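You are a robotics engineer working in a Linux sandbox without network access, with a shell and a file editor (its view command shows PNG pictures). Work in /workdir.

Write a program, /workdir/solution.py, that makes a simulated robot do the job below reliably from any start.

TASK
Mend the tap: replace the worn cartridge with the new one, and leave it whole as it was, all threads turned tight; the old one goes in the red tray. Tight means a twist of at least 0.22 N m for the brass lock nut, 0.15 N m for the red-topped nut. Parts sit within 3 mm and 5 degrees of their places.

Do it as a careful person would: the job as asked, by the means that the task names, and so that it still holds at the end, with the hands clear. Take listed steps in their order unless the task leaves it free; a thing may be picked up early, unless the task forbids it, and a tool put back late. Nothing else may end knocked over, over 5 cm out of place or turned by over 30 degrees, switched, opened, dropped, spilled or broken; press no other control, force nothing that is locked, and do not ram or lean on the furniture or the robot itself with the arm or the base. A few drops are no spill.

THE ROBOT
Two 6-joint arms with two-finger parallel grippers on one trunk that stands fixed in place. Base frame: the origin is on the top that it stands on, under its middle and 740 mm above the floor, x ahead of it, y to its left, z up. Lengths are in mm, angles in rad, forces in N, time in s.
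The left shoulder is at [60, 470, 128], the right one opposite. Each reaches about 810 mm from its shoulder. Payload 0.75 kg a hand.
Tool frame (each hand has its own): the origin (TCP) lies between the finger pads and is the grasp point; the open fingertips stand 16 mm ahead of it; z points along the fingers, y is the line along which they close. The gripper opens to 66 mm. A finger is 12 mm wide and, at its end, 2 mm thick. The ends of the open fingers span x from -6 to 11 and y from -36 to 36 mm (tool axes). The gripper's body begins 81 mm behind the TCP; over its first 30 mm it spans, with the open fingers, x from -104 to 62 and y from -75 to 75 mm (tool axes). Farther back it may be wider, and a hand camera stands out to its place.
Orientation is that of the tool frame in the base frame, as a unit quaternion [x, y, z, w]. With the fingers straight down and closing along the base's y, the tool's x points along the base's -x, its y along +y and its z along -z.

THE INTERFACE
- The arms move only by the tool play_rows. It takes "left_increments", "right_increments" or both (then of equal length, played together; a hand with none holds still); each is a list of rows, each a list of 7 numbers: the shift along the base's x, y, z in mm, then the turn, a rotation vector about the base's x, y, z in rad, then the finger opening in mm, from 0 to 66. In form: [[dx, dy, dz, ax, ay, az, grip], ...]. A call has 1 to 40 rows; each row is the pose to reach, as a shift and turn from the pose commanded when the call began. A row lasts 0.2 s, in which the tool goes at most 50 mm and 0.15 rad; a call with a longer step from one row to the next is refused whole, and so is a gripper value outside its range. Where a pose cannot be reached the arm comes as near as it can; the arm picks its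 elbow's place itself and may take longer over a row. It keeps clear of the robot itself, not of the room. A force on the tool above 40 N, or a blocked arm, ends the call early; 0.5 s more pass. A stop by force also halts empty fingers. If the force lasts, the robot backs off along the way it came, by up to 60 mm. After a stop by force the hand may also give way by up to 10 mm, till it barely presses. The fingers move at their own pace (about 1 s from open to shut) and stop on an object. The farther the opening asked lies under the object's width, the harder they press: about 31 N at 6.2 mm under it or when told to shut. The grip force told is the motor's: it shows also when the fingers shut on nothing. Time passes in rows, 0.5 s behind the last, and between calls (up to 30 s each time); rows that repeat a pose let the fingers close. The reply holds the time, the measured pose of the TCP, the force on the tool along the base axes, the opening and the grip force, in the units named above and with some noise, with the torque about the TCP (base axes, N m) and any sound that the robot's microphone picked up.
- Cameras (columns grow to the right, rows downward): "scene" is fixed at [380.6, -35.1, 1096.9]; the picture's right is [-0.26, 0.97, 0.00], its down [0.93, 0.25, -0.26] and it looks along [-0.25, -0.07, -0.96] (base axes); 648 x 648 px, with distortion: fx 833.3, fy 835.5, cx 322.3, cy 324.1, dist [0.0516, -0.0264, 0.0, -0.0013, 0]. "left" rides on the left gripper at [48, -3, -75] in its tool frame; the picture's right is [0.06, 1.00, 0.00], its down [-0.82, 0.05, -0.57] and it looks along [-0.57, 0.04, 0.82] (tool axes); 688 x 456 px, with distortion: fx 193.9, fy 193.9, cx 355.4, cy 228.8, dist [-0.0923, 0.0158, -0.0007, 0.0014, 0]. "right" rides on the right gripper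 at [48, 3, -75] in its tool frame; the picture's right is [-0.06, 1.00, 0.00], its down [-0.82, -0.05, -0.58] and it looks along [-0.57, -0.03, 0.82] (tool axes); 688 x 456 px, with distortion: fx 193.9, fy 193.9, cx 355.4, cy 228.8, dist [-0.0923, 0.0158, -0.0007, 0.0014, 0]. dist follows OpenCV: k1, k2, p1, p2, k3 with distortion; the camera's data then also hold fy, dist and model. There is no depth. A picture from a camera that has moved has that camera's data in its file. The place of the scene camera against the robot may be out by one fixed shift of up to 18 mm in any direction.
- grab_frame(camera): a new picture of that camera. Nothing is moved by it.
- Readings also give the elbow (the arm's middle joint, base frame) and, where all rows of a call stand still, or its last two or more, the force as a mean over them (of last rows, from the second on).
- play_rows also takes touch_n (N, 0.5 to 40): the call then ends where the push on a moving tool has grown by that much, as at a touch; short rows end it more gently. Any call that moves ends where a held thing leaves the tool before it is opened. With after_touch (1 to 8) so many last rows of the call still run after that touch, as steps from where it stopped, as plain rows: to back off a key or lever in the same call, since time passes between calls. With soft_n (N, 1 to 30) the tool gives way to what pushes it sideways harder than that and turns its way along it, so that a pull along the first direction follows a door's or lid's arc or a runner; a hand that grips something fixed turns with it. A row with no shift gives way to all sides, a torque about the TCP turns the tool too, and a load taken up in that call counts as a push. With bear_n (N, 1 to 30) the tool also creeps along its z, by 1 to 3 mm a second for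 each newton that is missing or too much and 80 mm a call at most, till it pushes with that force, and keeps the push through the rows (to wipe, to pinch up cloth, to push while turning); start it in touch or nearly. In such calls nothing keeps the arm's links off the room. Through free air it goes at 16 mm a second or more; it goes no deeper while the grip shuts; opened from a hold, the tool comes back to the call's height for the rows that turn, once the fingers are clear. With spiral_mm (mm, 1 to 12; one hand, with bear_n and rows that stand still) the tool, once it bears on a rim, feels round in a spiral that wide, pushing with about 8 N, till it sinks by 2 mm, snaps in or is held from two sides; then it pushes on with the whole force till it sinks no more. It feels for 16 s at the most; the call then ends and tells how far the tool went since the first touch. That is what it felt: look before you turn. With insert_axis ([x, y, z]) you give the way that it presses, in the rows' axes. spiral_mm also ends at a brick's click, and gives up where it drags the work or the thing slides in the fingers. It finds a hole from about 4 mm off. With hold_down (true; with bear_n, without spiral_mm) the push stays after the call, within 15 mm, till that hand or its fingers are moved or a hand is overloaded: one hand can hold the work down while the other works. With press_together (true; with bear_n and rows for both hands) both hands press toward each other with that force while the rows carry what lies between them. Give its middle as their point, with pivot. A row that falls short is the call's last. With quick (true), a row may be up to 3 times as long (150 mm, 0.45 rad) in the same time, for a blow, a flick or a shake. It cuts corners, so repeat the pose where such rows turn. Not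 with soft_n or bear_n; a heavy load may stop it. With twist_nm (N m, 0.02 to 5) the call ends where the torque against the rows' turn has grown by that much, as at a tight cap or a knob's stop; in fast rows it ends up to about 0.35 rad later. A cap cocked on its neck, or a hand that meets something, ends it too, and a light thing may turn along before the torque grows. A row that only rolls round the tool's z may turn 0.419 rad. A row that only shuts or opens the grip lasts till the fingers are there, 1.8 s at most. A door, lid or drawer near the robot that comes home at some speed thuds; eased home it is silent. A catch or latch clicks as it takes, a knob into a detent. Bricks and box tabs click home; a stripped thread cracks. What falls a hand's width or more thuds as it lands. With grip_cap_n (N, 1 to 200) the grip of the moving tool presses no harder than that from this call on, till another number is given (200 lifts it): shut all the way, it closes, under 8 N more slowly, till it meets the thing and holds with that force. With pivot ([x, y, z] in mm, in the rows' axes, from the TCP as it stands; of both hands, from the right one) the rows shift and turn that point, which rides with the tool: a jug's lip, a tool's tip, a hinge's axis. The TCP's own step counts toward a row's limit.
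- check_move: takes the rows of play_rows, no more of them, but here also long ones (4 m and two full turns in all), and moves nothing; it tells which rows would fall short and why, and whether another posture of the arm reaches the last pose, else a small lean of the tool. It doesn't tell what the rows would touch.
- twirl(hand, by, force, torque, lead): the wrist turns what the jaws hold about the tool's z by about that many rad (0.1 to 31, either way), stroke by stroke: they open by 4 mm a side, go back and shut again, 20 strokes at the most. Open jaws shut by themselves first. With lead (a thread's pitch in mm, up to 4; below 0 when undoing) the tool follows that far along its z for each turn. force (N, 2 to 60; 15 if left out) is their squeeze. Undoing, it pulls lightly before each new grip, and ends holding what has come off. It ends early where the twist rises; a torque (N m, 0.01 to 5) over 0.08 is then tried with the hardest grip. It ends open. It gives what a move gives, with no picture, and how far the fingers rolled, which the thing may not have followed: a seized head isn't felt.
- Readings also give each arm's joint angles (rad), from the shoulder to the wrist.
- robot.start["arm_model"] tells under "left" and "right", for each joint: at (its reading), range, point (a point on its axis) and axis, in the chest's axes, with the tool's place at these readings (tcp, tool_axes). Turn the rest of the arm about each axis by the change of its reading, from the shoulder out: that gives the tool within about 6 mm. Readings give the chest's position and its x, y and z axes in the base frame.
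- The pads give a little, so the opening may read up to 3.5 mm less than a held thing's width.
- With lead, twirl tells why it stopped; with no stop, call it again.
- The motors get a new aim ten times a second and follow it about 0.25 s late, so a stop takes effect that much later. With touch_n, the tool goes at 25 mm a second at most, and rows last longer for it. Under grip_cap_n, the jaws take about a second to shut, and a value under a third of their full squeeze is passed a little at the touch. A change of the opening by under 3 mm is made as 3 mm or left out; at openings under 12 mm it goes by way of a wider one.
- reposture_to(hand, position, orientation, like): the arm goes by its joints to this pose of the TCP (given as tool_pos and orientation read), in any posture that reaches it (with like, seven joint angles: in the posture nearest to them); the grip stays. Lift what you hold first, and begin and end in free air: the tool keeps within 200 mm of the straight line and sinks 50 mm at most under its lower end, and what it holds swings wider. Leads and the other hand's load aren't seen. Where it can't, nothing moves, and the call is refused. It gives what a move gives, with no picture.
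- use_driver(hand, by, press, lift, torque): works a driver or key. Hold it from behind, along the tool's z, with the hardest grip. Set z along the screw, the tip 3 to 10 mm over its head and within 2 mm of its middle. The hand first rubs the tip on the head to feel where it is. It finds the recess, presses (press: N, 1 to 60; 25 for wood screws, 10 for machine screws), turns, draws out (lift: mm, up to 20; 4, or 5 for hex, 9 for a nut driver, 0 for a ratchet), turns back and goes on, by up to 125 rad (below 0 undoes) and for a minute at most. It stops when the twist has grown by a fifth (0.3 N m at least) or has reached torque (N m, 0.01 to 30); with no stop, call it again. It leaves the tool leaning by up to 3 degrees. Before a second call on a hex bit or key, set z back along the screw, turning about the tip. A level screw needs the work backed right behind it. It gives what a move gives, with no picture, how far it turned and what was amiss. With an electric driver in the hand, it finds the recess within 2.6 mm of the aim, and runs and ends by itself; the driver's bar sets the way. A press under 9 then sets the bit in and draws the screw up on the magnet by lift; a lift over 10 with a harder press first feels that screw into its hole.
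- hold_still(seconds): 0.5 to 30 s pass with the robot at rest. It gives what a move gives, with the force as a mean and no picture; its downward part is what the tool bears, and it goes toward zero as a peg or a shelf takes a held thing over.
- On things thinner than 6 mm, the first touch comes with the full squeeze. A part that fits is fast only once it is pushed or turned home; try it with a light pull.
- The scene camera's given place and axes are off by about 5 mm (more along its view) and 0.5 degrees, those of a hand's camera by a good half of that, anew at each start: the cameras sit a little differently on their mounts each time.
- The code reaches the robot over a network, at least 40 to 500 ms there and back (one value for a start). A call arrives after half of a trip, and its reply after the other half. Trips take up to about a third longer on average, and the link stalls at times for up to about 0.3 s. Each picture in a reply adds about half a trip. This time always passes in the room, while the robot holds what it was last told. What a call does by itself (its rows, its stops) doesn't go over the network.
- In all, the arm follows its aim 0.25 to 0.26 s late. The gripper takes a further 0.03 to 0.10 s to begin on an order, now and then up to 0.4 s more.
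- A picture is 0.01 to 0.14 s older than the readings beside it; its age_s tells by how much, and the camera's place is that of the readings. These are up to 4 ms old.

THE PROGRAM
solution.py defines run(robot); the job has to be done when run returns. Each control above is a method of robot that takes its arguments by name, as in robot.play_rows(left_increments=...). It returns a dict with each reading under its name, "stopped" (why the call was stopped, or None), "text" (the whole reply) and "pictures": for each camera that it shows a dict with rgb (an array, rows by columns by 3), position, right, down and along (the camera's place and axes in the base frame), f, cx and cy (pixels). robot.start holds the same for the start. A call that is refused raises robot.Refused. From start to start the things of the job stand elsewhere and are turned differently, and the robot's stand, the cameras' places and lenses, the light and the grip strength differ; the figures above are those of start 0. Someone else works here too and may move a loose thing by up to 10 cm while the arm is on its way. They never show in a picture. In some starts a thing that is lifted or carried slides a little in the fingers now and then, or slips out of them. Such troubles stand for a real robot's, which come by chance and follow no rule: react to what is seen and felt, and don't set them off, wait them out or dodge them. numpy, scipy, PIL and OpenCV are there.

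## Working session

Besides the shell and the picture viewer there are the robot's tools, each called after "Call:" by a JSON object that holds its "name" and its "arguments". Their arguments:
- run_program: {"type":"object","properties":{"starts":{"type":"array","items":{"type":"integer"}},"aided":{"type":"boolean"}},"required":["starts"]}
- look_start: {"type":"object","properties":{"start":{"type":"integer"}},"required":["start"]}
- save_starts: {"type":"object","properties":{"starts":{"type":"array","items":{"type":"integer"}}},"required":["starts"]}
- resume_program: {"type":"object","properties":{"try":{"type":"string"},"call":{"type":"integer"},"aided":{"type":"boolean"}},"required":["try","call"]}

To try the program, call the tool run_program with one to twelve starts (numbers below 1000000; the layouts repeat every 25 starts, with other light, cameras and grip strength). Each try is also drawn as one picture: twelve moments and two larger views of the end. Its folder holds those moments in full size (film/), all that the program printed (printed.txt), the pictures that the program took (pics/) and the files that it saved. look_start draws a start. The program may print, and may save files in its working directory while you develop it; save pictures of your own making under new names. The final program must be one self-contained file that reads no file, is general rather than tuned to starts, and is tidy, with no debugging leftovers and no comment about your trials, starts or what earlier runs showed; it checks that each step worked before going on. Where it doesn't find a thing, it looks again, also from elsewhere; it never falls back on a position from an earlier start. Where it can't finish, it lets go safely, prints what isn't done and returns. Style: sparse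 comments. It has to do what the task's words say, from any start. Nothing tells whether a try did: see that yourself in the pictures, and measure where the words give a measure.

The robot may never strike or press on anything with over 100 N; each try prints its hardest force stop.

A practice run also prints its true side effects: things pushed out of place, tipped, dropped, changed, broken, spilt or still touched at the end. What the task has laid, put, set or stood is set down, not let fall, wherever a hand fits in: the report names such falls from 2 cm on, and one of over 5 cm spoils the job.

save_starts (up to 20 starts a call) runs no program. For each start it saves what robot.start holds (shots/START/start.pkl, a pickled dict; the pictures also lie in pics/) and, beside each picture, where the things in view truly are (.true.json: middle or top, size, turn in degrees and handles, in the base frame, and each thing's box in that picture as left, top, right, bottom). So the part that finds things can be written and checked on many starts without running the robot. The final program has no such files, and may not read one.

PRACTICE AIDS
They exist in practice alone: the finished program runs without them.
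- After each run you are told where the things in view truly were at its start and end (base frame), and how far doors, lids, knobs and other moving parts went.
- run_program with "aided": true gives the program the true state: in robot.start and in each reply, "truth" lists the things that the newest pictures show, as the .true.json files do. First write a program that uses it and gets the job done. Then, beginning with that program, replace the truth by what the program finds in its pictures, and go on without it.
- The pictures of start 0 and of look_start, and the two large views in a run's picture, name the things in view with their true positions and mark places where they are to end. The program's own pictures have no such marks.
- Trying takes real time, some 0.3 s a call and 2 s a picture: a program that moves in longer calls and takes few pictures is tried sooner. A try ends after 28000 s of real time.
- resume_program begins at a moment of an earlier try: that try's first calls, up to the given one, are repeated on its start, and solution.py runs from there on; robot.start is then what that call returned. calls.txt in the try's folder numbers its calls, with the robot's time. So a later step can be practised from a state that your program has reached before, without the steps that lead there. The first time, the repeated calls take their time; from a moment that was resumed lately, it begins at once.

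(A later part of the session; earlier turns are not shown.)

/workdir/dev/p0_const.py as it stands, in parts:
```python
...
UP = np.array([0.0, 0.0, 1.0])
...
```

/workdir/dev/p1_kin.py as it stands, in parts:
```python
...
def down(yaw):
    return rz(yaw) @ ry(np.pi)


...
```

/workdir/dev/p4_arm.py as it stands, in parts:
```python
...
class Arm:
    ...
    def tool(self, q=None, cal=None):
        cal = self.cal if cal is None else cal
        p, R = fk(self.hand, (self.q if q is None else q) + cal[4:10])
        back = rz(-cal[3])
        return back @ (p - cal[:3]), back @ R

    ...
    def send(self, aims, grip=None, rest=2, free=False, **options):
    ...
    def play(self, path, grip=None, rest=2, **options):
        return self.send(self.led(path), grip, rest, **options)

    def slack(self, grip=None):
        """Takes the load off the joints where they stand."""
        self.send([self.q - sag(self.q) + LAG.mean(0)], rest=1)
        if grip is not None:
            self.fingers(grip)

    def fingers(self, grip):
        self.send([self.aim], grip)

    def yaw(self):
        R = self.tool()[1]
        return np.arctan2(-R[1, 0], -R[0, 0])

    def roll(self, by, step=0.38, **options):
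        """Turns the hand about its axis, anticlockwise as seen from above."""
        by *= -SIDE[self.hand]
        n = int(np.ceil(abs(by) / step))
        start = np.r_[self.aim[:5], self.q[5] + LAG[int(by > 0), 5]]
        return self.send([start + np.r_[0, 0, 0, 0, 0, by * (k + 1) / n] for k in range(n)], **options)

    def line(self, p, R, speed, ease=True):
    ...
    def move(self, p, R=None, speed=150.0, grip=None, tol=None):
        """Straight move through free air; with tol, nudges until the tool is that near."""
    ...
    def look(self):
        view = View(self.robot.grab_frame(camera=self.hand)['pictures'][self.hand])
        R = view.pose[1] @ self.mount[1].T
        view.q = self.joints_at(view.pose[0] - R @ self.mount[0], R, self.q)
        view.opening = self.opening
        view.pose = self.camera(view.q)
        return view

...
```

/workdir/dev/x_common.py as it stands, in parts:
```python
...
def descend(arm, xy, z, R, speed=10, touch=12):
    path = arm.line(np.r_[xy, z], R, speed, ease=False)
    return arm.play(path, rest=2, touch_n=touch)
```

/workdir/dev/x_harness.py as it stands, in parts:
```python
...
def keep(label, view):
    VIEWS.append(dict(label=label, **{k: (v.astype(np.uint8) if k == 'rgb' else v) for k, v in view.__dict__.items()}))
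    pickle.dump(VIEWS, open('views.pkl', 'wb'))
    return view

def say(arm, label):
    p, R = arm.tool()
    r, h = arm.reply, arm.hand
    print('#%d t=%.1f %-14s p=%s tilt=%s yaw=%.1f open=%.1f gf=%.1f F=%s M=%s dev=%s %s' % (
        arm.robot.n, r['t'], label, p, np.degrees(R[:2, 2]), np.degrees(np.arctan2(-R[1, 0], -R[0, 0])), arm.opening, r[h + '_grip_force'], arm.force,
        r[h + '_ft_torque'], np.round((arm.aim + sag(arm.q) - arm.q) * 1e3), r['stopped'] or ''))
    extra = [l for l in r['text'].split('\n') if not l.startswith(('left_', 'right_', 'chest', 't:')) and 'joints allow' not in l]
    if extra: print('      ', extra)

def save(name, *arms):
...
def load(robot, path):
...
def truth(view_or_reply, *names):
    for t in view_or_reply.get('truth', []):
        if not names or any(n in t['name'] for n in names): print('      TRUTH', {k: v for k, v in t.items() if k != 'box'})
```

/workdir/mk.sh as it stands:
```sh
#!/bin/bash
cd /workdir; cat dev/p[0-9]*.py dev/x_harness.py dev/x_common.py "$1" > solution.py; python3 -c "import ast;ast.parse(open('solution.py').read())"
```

View /workdir/tmp/a.png

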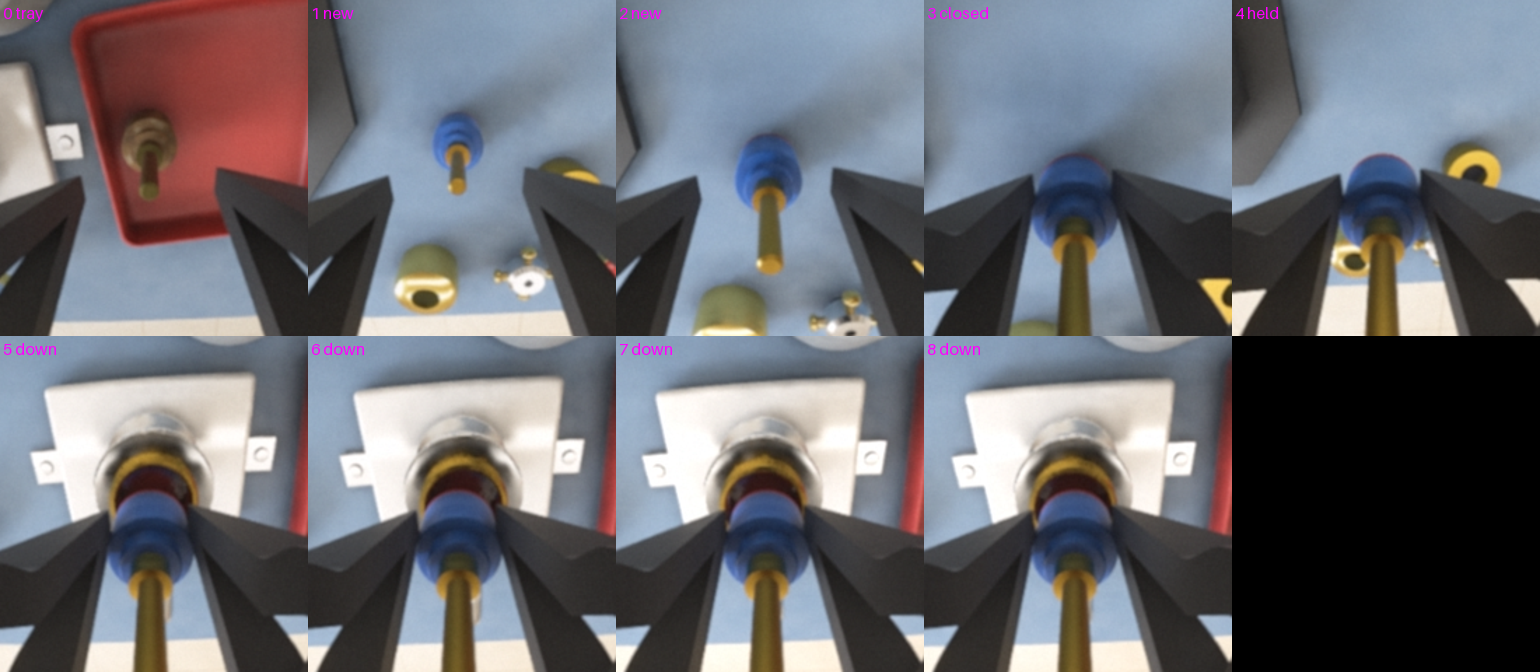

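```bash
cd /workdir; sed -i "s/r\['stopped'\] or ''))/(r['stopped'] or '')[:40]))/; s/if not l.startswith(('left_', 'right_', 'chest', 't:'))/if not l.startswith(('left_', 'right_', 'chest', 't:', 'stopped'))/" dev/x_harness.py
cat > dev/e11.py <<'EOF'

def run(robot):
    arm, = load(robot, '/workdir/runs/018_start0/s0.pkl')
    R = down(0)
    arm.move((-6.3, 0.5, 136), R, 30, tol=0.7); say(arm, 'hover')
    descend(arm, (-6.3, 0.5), 110, R); say(arm, 'down'); truth(arm.reply, 'new')
    arm.slack(50)
    arm.move((0, 0, 125), R); keep('in', arm.look()); truth(arm.reply, 'new')
    arm.move((0, 0, 115), R, 30, tol=0.7); arm.fingers(0); say(arm, 'regrip'); keep('regrip', arm.look())
    save('s0', arm)
    for off in [(3, 0), (0, -2), (-1.5, 0), (0, 1), (0, 0)]:
        arm.move((0, 0, 140), R, 60)
        arm.move((*off, 136), R, 30, tol=0.7); say(arm, 'hover %s' % (off,))
        descend(arm, off, 108, R); say(arm, 'down')
    keep('down', arm.look()); truth(arm.reply, 'new')
    arm.slack(50)
    arm.move((0, 0, 200), R); keep('in', arm.look()); truth(arm.reply, 'new')
    save('s1', arm)
EOF
./mk.sh dev/e11.py
```

```text
(no output)
```

Call:
{"name": "resume_program", "arguments": {"try": "018_start0", "call": 436, "aided": true}}

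```text
start 0: the program ran to its end; ended at 726 s after 52 calls; force stops 0; side effects: none; picture: runs/019_start0/film.png
truly, at the start (base frame, mm): new cartridge middle [116.0, -299.0, 44.0], turned 72.0 degrees; cross handle middle [115.0, -50.0, 138.0], turned 90.0 degrees; gold dome cover middle [115.0, -50.0, 99.0], turned 90.0 degrees; red-topped nut top [-135.0, -50.0, 0.0], turned 90.0 degrees; scrap tray top [112.0, 124.0, 4.0], turned 96.0 degrees
truly, at the end (base frame, mm): new cartridge middle [115.0, -51.0, 120.0], turned 72.0 degrees; cross handle middle [238.0, -244.0, 14.0], turned 90.0 degrees; brass lock nut middle [158.0, -222.0, 15.0], turned 155.0 degrees; gold dome cover middle [238.0, -334.0, 20.0], turned 90.0 degrees; red-topped nut top [-135.0, -50.0, 0.0], turned 90.0 degrees; worn cartridge middle [113.0, 84.0, 48.0], turned 90.0 degrees; scrap tray top [112.0, 123.0, 4.0], turned 96.0 degrees; red tray middle [112.0, 123.0, 15.0], turned 96.0 degrees; tap leaflet middle [-222.0, -188.0, 133.0], turned 94.0 degrees
0, 'foot_top_z': [76.0, 164.0]}
#450 t=663.3 regrip         p=[ -0.6   -0.22 115.48] tilt=[-0.02  0.16] yaw=-0.0 open=30.7 gf=30.9 F=[ 2.01 10.13  0.23] M=[-0.03, 0.09, 0.08] dev=[  4. -10.   4.  -1.   2.   3.] 
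SAVED s0 at call 451
#461 t=677.6 hover (3, 0)   p=[  2.85  -1.03 135.43] tilt=[ 0.06 -0.05] yaw=0.1 open=30.7 gf=30.8 F=[ -0.42 -10.32  -2.52] M=[0.01, -0.03, 0.09] dev=[  5.   8. -12.   1.   0.   6.] 
#462 t=681.2 down           p=[  0.09   0.6  115.39] tilt=[-0.02  0.16] yaw=-0.1 open=30.7 gf=31.1 F=[-0.6 -4.  -0.5] M=[0.16, 0.02, 0.02] dev=[-1.  3. -3. -0.  2.  1.] stopped in row 14 (right hand): the forc
#466 t=686.9 hover (0, -2)  p=[ -0.53  -1.66 136.1 ] tilt=[ 0.17 -0.07] yaw=-0.2 open=30.4 gf=31.5 F=[-0.96 -3.15 -5.63] M=[0.14, 0.0, -0.1] dev=[ -6. -12.  -9.   2.  -1.  -9.] 
#467 t=691.0 down           p=[ -0.48  -0.41 115.58] tilt=[-0.13  0.51] yaw=0.2 open=30.4 gf=30.6 F=[-0.3 -3.7 -1. ] M=[0.16, 0.05, 0.03] dev=[ 1.  2. -4. -1.  2.  1.] stopped in row 15 (right hand): the forc
#471 t=696.8 hover (-1.5, 0) p=[ -1.56   0.34 136.06] tilt=[-0.06  0.04] yaw=-0.1 open=30.4 gf=30.7 F=[ 0.91 -0.76 -4.11] M=[-0.06, 0.06, 0.12] dev=[  6. -11.  -8.  -0.  -1.   5.] 
#472 t=700.9 down           p=[ -1.21   0.44 115.26] tilt=[0.21 0.05] yaw=0.5 open=30.4 gf=30.4 F=[-0.2 -4.4 -0.8] M=[0.13, 0.1, 0.0] dev=[ 2.  3. -4. -1.  2. -0.] stopped in row 16 (right hand): the forc
#475 t=705.2 hover (0, 1)   p=[  0.23   0.39 136.26] tilt=[-0.06 -0.18] yaw=-0.2 open=30.4 gf=30.8 F=[ -0.69 -10.99  -3.5 ] M=[0.1, -0.06, -0.04] dev=[  5.   6. -10.  -1.  -1.  -5.] 
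#476 t=709.0 down           p=[ -0.52   1.07 115.28] tilt=[0.09 0.05] yaw=0.3 open=30.4 gf=30.5 F=[ 0.2 -3.9 -1.3] M=[0.11, 0.04, -0.03] dev=[ 4.  1. -4. -1.  1. -2.] stopped in row 16 (right hand): the forc
#482 t=717.6 hover (0, 0)   p=[  0.14  -0.41 135.85] tilt=[-0.06 -0.18] yaw=-0.1 open=30.4 gf=30.6 F=[0.11 8.44 0.15] M=[0.01, 0.0, -0.12] dev=[ -4. -11.   6.  -1.  -2.  -6.] 
#483 t=721.1 down           p=[ -0.59  -0.22 115.37] tilt=[-0.02  0.39] yaw=0.1 open=30.4 gf=30.9 F=[-0.1 -4.  -1.4] M=[0.12, 0.02, -0.01] dev=[ 2.  1. -5. -0.  2. -1.] stopped in row 14 (right hand): the forc
      TRUTH {'name': 'new cartridge', 'centre': [115.0, -51.0, 120.0], 'size': [32.0, 32.0, 88.0], 'yaw': 72.0, 'tilt': 0, 'foot_top_z': [76.0, 164.0]}
      TRUTH {'name': 'new cartridge', 'centre': [115.0, -51.0, 120.0], 'size': [32.0, 32.0, 88.0], 'yaw': 72.0, 'tilt': 0, 'foot_top_z': [76.0, 164.0]}
SAVED s1 at call 488
```

```bash
cd /workdir; head -12 runs/019_start0/printed.txt | cut -c1-190
```

```text
#441 t=649.1 hover          p=[ -6.15   0.99 135.85] tilt=[0.05 0.02] yaw=-0.1 open=29.0 gf=31.0 F=[-0.98 -2.92 -5.23] M=[0.07, -0.04, -0.11] dev=[ -5. -12.  -9.   1.  -0.  -7.] 
#442 t=653.0 down           p=[ -5.87  -0.37 114.27] tilt=[-0.03  0.25] yaw=-0.1 open=29.0 gf=30.8 F=[-0.5 -3.6 -2.5] M=[0.13, -0.03, 0.04] dev=[-1. -3. -6.  0.  2.  2.] stopped in row 14 (r
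      TRUTH {'name': 'new cartridge', 'centre': [115.0, -51.0, 120.0], 'size': [32.0, 32.0, 88.0], 'yaw': 72.0, 'tilt': 1, 'foot_top_z': [76.0, 164.0]}
      TRUTH {'name': 'new cartridge', 'centre': [116.0, -50.0, 120.0], 'size': [32.0, 32.0, 88.0], 'yaw': 72.0, 'tilt': 0, 'foot_top_z': [76.0, 164.0]}
#450 t=663.3 regrip         p=[ -0.6   -0.22 115.48] tilt=[-0.02  0.16] yaw=-0.0 open=30.7 gf=30.9 F=[ 2.01 10.13  0.23] M=[-0.03, 0.09, 0.08] dev=[  4. -10.   4.  -1.   2.   3.] 
SAVED s0 at call 451
#461 t=677.6 hover (3, 0)   p=[  2.85  -1.03 135.43] tilt=[ 0.06 -0.05] yaw=0.1 open=30.7 gf=30.8 F=[ -0.42 -10.32  -2.52] M=[0.01, -0.03, 0.09] dev=[  5.   8. -12.   1.   0.   6.] 
#462 t=681.2 down           p=[  0.09   0.6  115.39] tilt=[-0.02  0.16] yaw=-0.1 open=30.7 gf=31.1 F=[-0.6 -4.  -0.5] M=[0.16, 0.02, 0.02] dev=[-1.  3. -3. -0.  2.  1.] stopped in row 14 (ri
#466 t=686.9 hover (0, -2)  p=[ -0.53  -1.66 136.1 ] tilt=[ 0.17 -0.07] yaw=-0.2 open=30.4 gf=31.5 F=[-0.96 -3.15 -5.63] M=[0.14, 0.0, -0.1] dev=[ -6. -12.  -9.   2.  -1.  -9.] 
#467 t=691.0 down           p=[ -0.48  -0.41 115.58] tilt=[-0.13  0.51] yaw=0.2 open=30.4 gf=30.6 F=[-0.3 -3.7 -1. ] M=[0.16, 0.05, 0.03] dev=[ 1.  2. -4. -1.  2.  1.] stopped in row 15 (rig
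#471 t=696.8 hover (-1.5, 0) p=[ -1.56   0.34 136.06] tilt=[-0.06  0.04] yaw=-0.1 open=30.4 gf=30.7 F=[ 0.91 -0.76 -4.11] M=[-0.06, 0.06, 0.12] dev=[  6. -11.  -8.  -0.  -1.   5.] 
#472 t=700.9 down           p=[ -1.21   0.44 115.26] tilt=[0.21 0.05] yaw=0.5 open=30.4 gf=30.4 F=[-0.2 -4.4 -0.8] M=[0.13, 0.1, 0.0] dev=[ 2.  3. -4. -1.  2. -0.] stopped in row 16 (right h
```

```bash
cd /workdir; cat > dev/e12.py <<'EOF'

def run(robot):
    arm, = load(robot, '/workdir/runs/019_start0/s1.pkl')
    R = down(0)
    arm.move((50, -170, 200), R, grip=64); arm.move((50, -170, 50), R, tol=1); arm.move((50, -170, 24), R, 40)
    arm.fingers(0); say(arm, 'closed')
    arm.move((50, -170, 200), R); R = down(1.5); arm.move((0, 0, 200), R, tol=1.5)
    save('s0', arm)
    for off in [(3, 0), (0, 0)]:
        arm.move((*off, 135), R, 40, tol=0.8); say(arm, 'hover %s' % (off,))
        descend(arm, off, 100, R, touch=8); say(arm, 'down'); truth(arm.reply, 'lock', 'new')
    save('s1', arm)
    total = 0
    for k in range(12):
        p, R = arm.tool()
        arm.play(arm.line(p - 2 * UP, R, 20))
        y0 = arm.yaw()
        stop = arm.roll(-2.6, step=0.25, twist_nm=0.12); total += y0 - arm.yaw(); say(arm, 'turned %.1f' % total)
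        if stop: break
        arm.slack(60)
        arm.roll(2.6, free=True)
        arm.move((0, 0, 109), down(1.5), tol=1.5)
        arm.fingers(0)
    keep('seated', arm.look()); truth(arm.reply, 'lock', 'new')
    save('s2', arm)
EOF
./mk.sh dev/e12.py
```

```text
(no output)
```

Call:
{"name": "resume_program", "arguments": {"try": "019_start0", "call": 488, "aided": true}}

```text
start 0: the program ran to its end; ended at 875 s after 79 calls; force stops 0; side effects: tap nut is still touched; picture: runs/020_start0/film.png
truly, at the start (base frame, mm): new cartridge middle [116.0, -299.0, 44.0], turned 72.0 degrees; cross handle middle [115.0, -50.0, 138.0], turned 90.0 degrees; gold dome cover middle [115.0, -50.0, 99.0], turned 90.0 degrees; red-topped nut top [-135.0, -50.0, 0.0], turned 90.0 degrees; scrap tray top [112.0, 124.0, 4.0], turned 96.0 degrees
truly, at the end (base frame, mm): new cartridge middle [115.0, -51.0, 120.0], turned 72.0 degrees; cross handle middle [238.0, -244.0, 14.0], turned 90.0 degrees; brass lock nut middle [115.0, -50.0, 95.0], turned -128.0 degrees; gold dome cover middle [238.0, -334.0, 20.0], turned 90.0 degrees; red-topped nut top [-135.0, -50.0, 0.0], turned 90.0 degrees; worn cartridge middle [113.0, 84.0, 48.0], turned 90.0 degrees; scrap tray top [112.0, 123.0, 4.0], turned 96.0 degrees; red tray middle [112.0, 123.0, 15.0], turned 96.0 degrees; tap leaflet middle [-222.0, -188.0, 133.0], turned 94.0 degrees
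 0, 'foot_top_z': [91.0, 120.0]}
#510 t=769.7 hover (0, 0)   p=[  0.15   0.18 134.02] tilt=[ 0.24 -0.15] yaw=86.2 open=46.7 gf=30.9 F=[ 1.91  8.97 -0.09] M=[0.06, 0.07, 0.08] dev=[  5. -13.   6.   1.  -0.   6.] 
#511 t=773.6 down           p=[  0.92   0.61 108.93] tilt=[-0.2  -0.14] yaw=85.7 open=46.4 gf=30.2 F=[-1.  -1.8 -2.7] M=[0.17, -0.06, -0.05] dev=[-5. -5. -6.  0.  2. -3.] stopped in row 15 (right hand): the forc
      TRUTH {'name': 'new cartridge', 'centre': [115.0, -51.0, 120.0], 'size': [32.0, 32.0, 88.0], 'yaw': 72.0, 'tilt': 0, 'foot_top_z': [76.0, 164.0]}
      TRUTH {'name': 'brass lock nut', 'centre': [115.0, -50.0, 100.0], 'size': [48.0, 48.0, 29.0], 'yaw': -117.0, 'tilt': 0, 'foot_top_z': [85.0, 115.0]}
SAVED s1 at call 511
#513 t=778.8 turned 2.6     p=[  1.15   0.61 107.31] tilt=[-1.03  2.22] yaw=-63.8 open=46.1 gf=28.6 F=[0.69 9.01 9.55] M=[-0.12, 0.08, 0.16] dev=[  5.  31. -29. -20.  49.  16.] 
#522 t=794.3 turned 5.2     p=[  0.84   0.7  108.1 ] tilt=[0.01 0.21] yaw=-63.0 open=46.1 gf=30.7 F=[-0.39  2.26  5.18] M=[-0.26, 0.13, 0.14] dev=[-1.  9.  8. -1. -2. 11.] 
#529 t=807.7 turned 7.8     p=[  0.55   1.18 107.79] tilt=[0.13 0.41] yaw=-62.5 open=45.8 gf=30.6 F=[2.05 7.6  7.39] M=[-0.31, 0.04, 0.17] dev=[ 2.  9.  9.  1.  2. 12.] 
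#536 t=820.6 turned 10.4    p=[  0.64   1.58 108.2 ] tilt=[0.12 0.4 ] yaw=-63.2 open=45.5 gf=30.3 F=[2.49 9.08 7.52] M=[-0.38, 0.44, 0.13] dev=[ 2.  8. 10.  2.  4.  2.] 
#543 t=833.8 turned 13.0    p=[  0.74   1.19 107.6 ] tilt=[0.11 0.15] yaw=-62.7 open=45.5 gf=30.9 F=[2.29 1.93 6.5 ] M=[-0.36, 0.21, 0.15] dev=[ 4.  8. 10.  0. -0.  8.] 
#550 t=847.1 turned 15.6    p=[  0.66   1.32 107.13] tilt=[-0.16  0.58] yaw=-63.2 open=45.5 gf=31.2 F=[0.67 5.26 5.82] M=[-0.07, 0.19, 0.14] dev=[-0. 10.  7. -2.  7.  8.] 
#559 t=863.3 turned 18.2    p=[  0.27   1.59 106.51] tilt=[0.05 0.72] yaw=-62.7 open=45.5 gf=31.4 F=[-0.22  3.33  5.36] M=[-0.02, -0.3, 0.18] dev=[-6.  8. 10.  0.  5.  8.] 
#566 t=874.4 turned 19.1    p=[  0.45  -0.02 108.39] tilt=[0.03 0.16] yaw=34.9 open=45.8 gf=31.1 F=[-0.8 -2.  -0.2] M=[0.28, 0.04, -0.44] dev=[ -3.   2.  -2.  -3.   3. -21.] stopped in row 5 (right hand): the torqu
      TRUTH {'name': 'new cartridge', 'centre': [115.0, -51.0, 120.0], 'size': [32.0, 32.0, 88.0], 'yaw': 72.0, 'tilt': 0, 'foot_top_z': [76.0, 164.0]}
      TRUTH {'name': 'brass lock nut', 'centre': [115.0, -50.0, 95.0], 'size': [48.0, 48.0, 29.0], 'yaw': -128.0, 'tilt': 0, 'foot_top_z': [81.0, 110.0]}
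SAVED s2 at call 567
```

```bash
cd /workdir; head -14 runs/020_start0/printed.txt | cut -c1-190
```

```text
#494 t=738.0 closed         p=[  50.13 -168.97   22.85] tilt=[-0.23 -0.23] yaw=-0.3 open=46.7 gf=31.5 F=[1.99 2.37 2.71] M=[-0.1, -0.06, 0.03] dev=[ 7.  2.  7. -2.  1.  5.] 
SAVED s0 at call 496
#505 t=760.5 hover (3, 0)   p=[  3.55  -0.28 133.36] tilt=[-0.08 -0.12] yaw=85.9 open=46.7 gf=30.5 F=[-1.35 -9.97 -2.86] M=[-0.1, -0.03, 0.1] dev=[ -2.   4. -11.   0.   1.   6.] 
#506 t=763.6 down           p=[  3.78   0.02 114.09] tilt=[ 0.03 -0.22] yaw=85.6 open=46.7 gf=30.9 F=[ 1.1  1.5 -1.6] M=[0.21, 0.14, 0.08] dev=[ 6. -6. -2. -2.  3.  4.] stopped in row 12 (ri
      TRUTH {'name': 'new cartridge', 'centre': [115.0, -51.0, 120.0], 'size': [32.0, 32.0, 88.0], 'yaw': 72.0, 'tilt': 0, 'foot_top_z': [76.0, 164.0]}
      TRUTH {'name': 'brass lock nut', 'centre': [118.0, -51.0, 105.0], 'size': [48.0, 48.0, 29.0], 'yaw': -119.0, 'tilt': 0, 'foot_top_z': [91.0, 120.0]}
#510 t=769.7 hover (0, 0)   p=[  0.15   0.18 134.02] tilt=[ 0.24 -0.15] yaw=86.2 open=46.7 gf=30.9 F=[ 1.91  8.97 -0.09] M=[0.06, 0.07, 0.08] dev=[  5. -13.   6.   1.  -0.   6.] 
#511 t=773.6 down           p=[  0.92   0.61 108.93] tilt=[-0.2  -0.14] yaw=85.7 open=46.4 gf=30.2 F=[-1.  -1.8 -2.7] M=[0.17, -0.06, -0.05] dev=[-5. -5. -6.  0.  2. -3.] stopped in row 15 (
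      TRUTH {'name': 'new cartridge', 'centre': [115.0, -51.0, 120.0], 'size': [32.0, 32.0, 88.0], 'yaw': 72.0, 'tilt': 0, 'foot_top_z': [76.0, 164.0]}
      TRUTH {'name': 'brass lock nut', 'centre': [115.0, -50.0, 100.0], 'size': [48.0, 48.0, 29.0], 'yaw': -117.0, 'tilt': 0, 'foot_top_z': [85.0, 115.0]}
SAVED s1 at call 511
#513 t=778.8 turned 2.6     p=[  1.15   0.61 107.31] tilt=[-1.03  2.22] yaw=-63.8 open=46.1 gf=28.6 F=[0.69 9.01 9.55] M=[-0.12, 0.08, 0.16] dev=[  5.  31. -29. -20.  49.  16.] 
#522 t=794.3 turned 5.2     p=[  0.84   0.7  108.1 ] tilt=[0.01 0.21] yaw=-63.0 open=46.1 gf=30.7 F=[-0.39  2.26  5.18] M=[-0.26, 0.13, 0.14] dev=[-1.  9.  8. -1. -2. 11.] 
#529 t=807.7 turned 7.8     p=[  0.55   1.18 107.79] tilt=[0.13 0.41] yaw=-62.5 open=45.8 gf=30.6 F=[2.05 7.6  7.39] M=[-0.31, 0.04, 0.17] dev=[ 2.  9.  9.  1.  2. 12.] 
```

```bash
cd /workdir; cat > dev/e13.py <<'EOF'

def run(robot):
    arm, = load(robot, '/workdir/runs/020_start0/s2.pkl')
    arm.slack(); say(arm, 'slack')
    for k in range(26):
        arm.aim[5] = arm.aim[5]
        arm.send([arm.aim + np.r_[0, 0, 0, 0, 0, 0.008 if k < 12 else 0.03]], rest=3)
        r = arm.reply
        print(k, 'yaw %.2f' % np.degrees(arm.yaw()), 'dev5 %.1f' % (1e3 * (arm.aim[5] - arm.q[5])), 'Mz', arm.torque[2], 'open', arm.opening, [l for l in r['text'].split('\n') if 'heard' in l])
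    keep('seated', arm.look()); truth(arm.reply, 'lock', 'new')
    arm.slack(); say(arm, 'slack')
    save('s0', arm)
    for k in range(16):
        arm.send([arm.aim - np.r_[0, 0, 0, 0, 0, 0.008 if k < 12 else 0.03]], rest=3)
        print(k, 'yaw %.2f' % np.degrees(arm.yaw()), 'dev5 %.1f' % (1e3 * (arm.aim[5] - arm.q[5])), 'Mz', arm.torque[2], 'open', arm.opening)
    keep('seated', arm.look()); truth(arm.reply, 'lock', 'new')
EOF
./mk.sh dev/e13.py
```

```text
(no output)
```

Call:
{"name": "resume_program", "arguments": {"try": "020_start0", "call": 567, "aided": true}}

```text
start 0: the program ran to its end; ended at 935 s after 46 calls; force stops 0; side effects: tap nut is still touched; picture: runs/021_start0/film.png
truly, at the start (base frame, mm): new cartridge middle [116.0, -299.0, 44.0], turned 72.0 degrees; cross handle middle [115.0, -50.0, 138.0], turned 90.0 degrees; gold dome cover middle [115.0, -50.0, 99.0], turned 90.0 degrees; red-topped nut top [-135.0, -50.0, 0.0], turned 90.0 degrees; scrap tray top [112.0, 124.0, 4.0], turned 96.0 degrees
truly, at the end (base frame, mm): new cartridge middle [115.0, -51.0, 120.0], turned 72.0 degrees; cross handle middle [238.0, -244.0, 14.0], turned 90.0 degrees; brass lock nut middle [115.0, -50.0, 95.0], turned -137.0 degrees; gold dome cover middle [238.0, -334.0, 20.0], turned 90.0 degrees; red-topped nut top [-135.0, -50.0, 0.0], turned 90.0 degrees; worn cartridge middle [113.0, 84.0, 48.0], turned 90.0 degrees; scrap tray top [112.0, 123.0, 4.0], turned 96.0 degrees; red tray middle [112.0, 123.0, 15.0], turned 96.0 degrees; tap leaflet middle [-222.0, -188.0, 133.0], turned 94.0 degrees
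dev5 19.6 Mz 0.37 open 45.5 []
3 yaw 34.26 dev5 19.8 Mz 0.38 open 45.5 []
4 yaw 33.43 dev5 13.0 Mz 0.4 open 45.5 []
5 yaw 33.31 dev5 17.6 Mz 0.46 open 45.8 []
6 yaw 32.95 dev5 20.8 Mz 0.45 open 45.8 []
7 yaw 32.34 dev5 18.7 Mz 0.46 open 45.8 []
8 yaw 32.00 dev5 19.4 Mz 0.37 open 45.8 []
9 yaw 31.64 dev5 21.1 Mz 0.48 open 45.8 []
10 yaw 31.14 dev5 20.4 Mz 0.51 open 45.8 []
11 yaw 30.67 dev5 18.6 Mz 0.6 open 45.8 []
12 yaw 29.36 dev5 24.1 Mz 0.66 open 45.8 []
13 yaw 27.94 dev5 31.4 Mz 0.78 open 45.8 []
14 yaw 26.30 dev5 32.6 Mz 0.81 open 45.8 []
15 yaw 24.66 dev5 32.3 Mz 0.84 open 45.8 []
16 yaw 22.79 dev5 29.7 Mz 0.81 open 45.8 []
17 yaw 20.79 dev5 22.9 Mz 0.71 open 46.1 []
18 yaw 19.17 dev5 23.8 Mz 0.72 open 46.1 []
19 yaw 17.44 dev5 22.3 Mz 0.64 open 46.4 []
20 yaw 15.82 dev5 23.6 Mz 0.64 open 46.4 []
21 yaw 13.50 dev5 14.2 Mz 0.36 open 46.1 []
22 yaw 11.99 dev5 17.9 Mz 0.32 open 45.8 []
23 yaw 10.16 dev5 15.9 Mz 0.33 open 45.5 []
24 yaw 8.44 dev5 14.2 Mz 0.32 open 45.2 []
25 yaw 6.71 dev5 13.2 Mz 0.38 open 44.9 []
      TRUTH {'name': 'new cartridge', 'centre': [115.0, -51.0, 120.0], 'size': [32.0, 32.0, 88.0], 'yaw': 72.0, 'tilt': 0, 'foot_top_z': [76.0, 164.0]}
      TRUTH {'name': 'brass lock nut', 'centre': [115.0, -50.0, 95.0], 'size': [48.0, 48.0, 29.0], 'yaw': -138.0, 'tilt': 0, 'foot_top_z': [81.0, 110.0]}
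#596 t=912.6 slack          p=[ -6.02  -0.19 108.3 ] tilt=[-0.22  0.35] yaw=6.7 open=44.9 gf=28.7 F=[0.9 4.2 2.7] M=[-0.57, -0.04, -0.01] dev=[-0. -3. -1.  0.  0. -0.] 
SAVED s0 at call 596
0 yaw 6.71 dev5 -8.3 Mz -0.13 open 44.9
1 yaw 6.94 dev5 -12.5 Mz -0.24 open 44.9
2 yaw 7.52 dev5 -9.3 Mz -0.29 open 44.7
3 yaw 7.63 dev5 -15.3 Mz -0.25 open 44.7
4 yaw 8.32 dev5 -12.4 Mz -0.23 open 44.7
5 yaw 9.13 dev5 -7.4 Mz -0.2 open 44.4
6 yaw 9.35 dev5 -11.4 Mz -0.26 open 44.4
7 yaw 10.05 dev5 -6.1 Mz -0.32 open 44.1
8 yaw 10.16 dev5 -12.1 Mz -0.29 open 44.1
9 yaw 10.50 dev5 -16.0 Mz -0.43 open 44.1
10 yaw 10.62 dev5 -22.0 Mz -0.47 open 44.1
11 yaw 11.31 dev5 -16.8 Mz -0.32 open 43.8
12 yaw 12.92 dev5 -20.4 Mz -0.47 open 43.5
13 yaw 14.43 dev5 -25.3 Mz -0.52 open 43.2
14 yaw 16.62 dev5 -19.2 Mz -0.49 open 42.9
15 yaw 18.13 dev5 -21.1 Mz -0.54 open 42.9
      TRUTH {'name': 'new cartridge', 'centre': [115.0, -51.0, 120.0], 'size': [32.0, 32.0, 88.0], 'yaw': 72.0, 'tilt': 0, 'foot_top_z': [76.0, 164.0]}
      TRUTH {'name': 'brass lock nut', 'centre': [115.0, -50.0, 95.0], 'size': [48.0, 48.0, 29.0], 'yaw': -137.0, 'tilt': 0, 'foot_top_z': [81.0, 110.0]}
```

```bash
cd /workdir; head -22 runs/021_start0/printed.txt | cut -c1-190
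```

```text
#568 t=875.5 slack          p=[  0.45   0.08 108.49] tilt=[0.03 0.16] yaw=35.0 open=45.5 gf=30.8 F=[ 0.6  2.4 -0.1] M=[-0.01, 0.07, -0.1] dev=[-0. -3. -1. -0. -0.  2.] 
0 yaw 34.99 dev5 9.9 Mz 0.06 open 45.5 []
1 yaw 34.88 dev5 16.0 Mz 0.25 open 45.5 []
2 yaw 34.62 dev5 19.6 Mz 0.37 open 45.5 []
3 yaw 34.26 dev5 19.8 Mz 0.38 open 45.5 []
4 yaw 33.43 dev5 13.0 Mz 0.4 open 45.5 []
5 yaw 33.31 dev5 17.6 Mz 0.46 open 45.8 []
6 yaw 32.95 dev5 20.8 Mz 0.45 open 45.8 []
7 yaw 32.34 dev5 18.7 Mz 0.46 open 45.8 []
8 yaw 32.00 dev5 19.4 Mz 0.37 open 45.8 []
9 yaw 31.64 dev5 21.1 Mz 0.48 open 45.8 []
10 yaw 31.14 dev5 20.4 Mz 0.51 open 45.8 []
11 yaw 30.67 dev5 18.6 Mz 0.6 open 45.8 []
12 yaw 29.36 dev5 24.1 Mz 0.66 open 45.8 []
13 yaw 27.94 dev5 31.4 Mz 0.78 open 45.8 []
14 yaw 26.30 dev5 32.6 Mz 0.81 open 45.8 []
15 yaw 24.66 dev5 32.3 Mz 0.84 open 45.8 []
16 yaw 22.79 dev5 29.7 Mz 0.81 open 45.8 []
17 yaw 20.79 dev5 22.9 Mz 0.71 open 46.1 []
18 yaw 19.17 dev5 23.8 Mz 0.72 open 46.1 []
19 yaw 17.44 dev5 22.3 Mz 0.64 open 46.4 []
20 yaw 15.82 dev5 23.6 Mz 0.64 open 46.4 []
```

```bash
cd /workdir; head -1 runs/015_start0/printed.txt | cut -c1-300; cat > dev/e14.py <<'EOF'

def run(robot):
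    arm, = load(robot, '/workdir/runs/020_start0/s1.pkl')
    say(arm, 'start')
    p, R = arm.tool()
    arm.play(arm.line(p - 2 * UP, R, 20)); say(arm, 'pressed')
    for k in range(4):
        arm.roll(-0.65, step=0.25, twist_nm=0.12); say(arm, 'turned')
    print(arm.reply['text'])
EOF
./mk.sh dev/e14.py
```

```text
['left_ft_force', 'left_grip_force', 'right_ft_force', 'right_grip_force']
```

Call:
{"name": "resume_program", "arguments": {"try": "020_start0", "call": 511, "aided": true}}

```text
start 0: the program ran to its end; ended at 782 s after 5 calls; force stops 0; side effects: tap nut is still touched; picture: runs/022_start0/film.png
truly, at the start (base frame, mm): new cartridge middle [116.0, -299.0, 44.0], turned 72.0 degrees; cross handle middle [115.0, -50.0, 138.0], turned 90.0 degrees; gold dome cover middle [115.0, -50.0, 99.0], turned 90.0 degrees; red-topped nut top [-135.0, -50.0, 0.0], turned 90.0 degrees; scrap tray top [112.0, 124.0, 4.0], turned 96.0 degrees
truly, at the end (base frame, mm): new cartridge middle [115.0, -51.0, 120.0], turned 72.0 degrees; cross handle middle [238.0, -244.0, 14.0], turned 90.0 degrees; brass lock nut middle [115.0, -50.0, 99.0], turned 97.0 degrees; gold dome cover middle [238.0, -334.0, 20.0], turned 90.0 degrees; red-topped nut top [-135.0, -50.0, 0.0], turned 90.0 degrees; worn cartridge middle [113.0, 84.0, 48.0], turned 90.0 degrees; scrap tray top [112.0, 123.0, 4.0], turned 96.0 degrees; red tray middle [112.0, 123.0, 15.0], turned 96.0 degrees; tap leaflet middle [-222.0, -188.0, 133.0], turned 94.0 degrees
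#511 t=773.6 start          p=[  0.82   0.61 108.83] tilt=[-0.2  -0.14] yaw=85.7 open=46.4 gf=29.8 F=[-0.1 -1.2 -2.3] M=[0.19, -0.04, -0.06] dev=[ 0. -5. -5. -0.  3. -3.] stopped in row 15 (right hand): the forc
#512 t=774.8 pressed        p=[  0.82   0.61 108.83] tilt=[-0.2  -0.14] yaw=85.7 open=46.4 gf=29.6 F=[-0.82  1.    8.4 ] M=[0.0, 0.03, 0.05] dev=[ 0.  9. 11. -0. -8. -3.] 
#513 t=777.6 turned         p=[  0.82   0.56 108.59] tilt=[-0.71 -0.08] yaw=48.0 open=46.4 gf=29.3 F=[ 0.29  5.26 12.02] M=[-0.21, -0.07, 0.14] dev=[ 4.  9. 10. -9. -7.  4.] 
#514 t=779.1 turned         p=[  0.74   0.59 108.12] tilt=[-0.99  0.38] yaw=10.7 open=46.1 gf=28.8 F=[-0.05  5.68  9.49] M=[-0.06, -0.03, 0.15] dev=[  7.  13.   3. -15.   4.  11.] 
#515 t=780.7 turned         p=[  0.89   0.62 107.84] tilt=[-1.23  1.3 ] yaw=-26.1 open=46.1 gf=29.0 F=[-0.11  7.76 10.8 ] M=[-0.28, -0.05, 0.2] dev=[ 10.  22. -12. -22.  25.  19.] 
#516 t=782.3 turned         p=[  1.12   0.69 107.6 ] tilt=[-0.87  1.85] yaw=-62.7 open=46.1 gf=29.1 F=[0.08 7.87 9.81] M=[-0.13, 0.14, 0.11] dev=[  8.  28. -22. -16.  39.  14.] 
t: 782.3
left_tool_pos: [396.5, 469.8, 287.1]
left_orientation: [0.004, 1.0, -0.002, -0.01]
left_ft_force: [-0.3, -0.5, -0.8]
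left_mean force: [-0.03, 0.12, 0.02]
left_ft_torque: [0.02, 0.02, 0.01]
left_opening: 66.1
left_grip_force: 0.1
left_joint angles: [-0.002, -0.045, 0.0, 1.428, 0.003, 1.78, -0.009]
left_elbow: [106.0, 470.1, 429.8]
right_tool_pos: [115.6, -47.9, 102.6]
right_orientation: [0.521, 0.853, 0.013, 0.003]
right_ft_force: [0.4, 7.5, 10.3]
right_mean force: [0.08, 7.87, 9.81]
right_ft_torque: [-0.13, 0.14, 0.11]
right_opening: 46.1
right_grip_force: 29.1
right_joint angles: [1.447, 0.272, 0.0, 1.634, -0.016, 1.213, 2.546]
right_elbow: [76.9, -333.0, 401.0]
right joints allow a turn about the tool's z of: [0.349, -5.585]
chest position: [0.1, -0.1, 128.1]
chest axes: [[1.0, 0.0, 0.0], [0.0, 1.0, 0.0], [0.0, 0.0, 1.0]]
```

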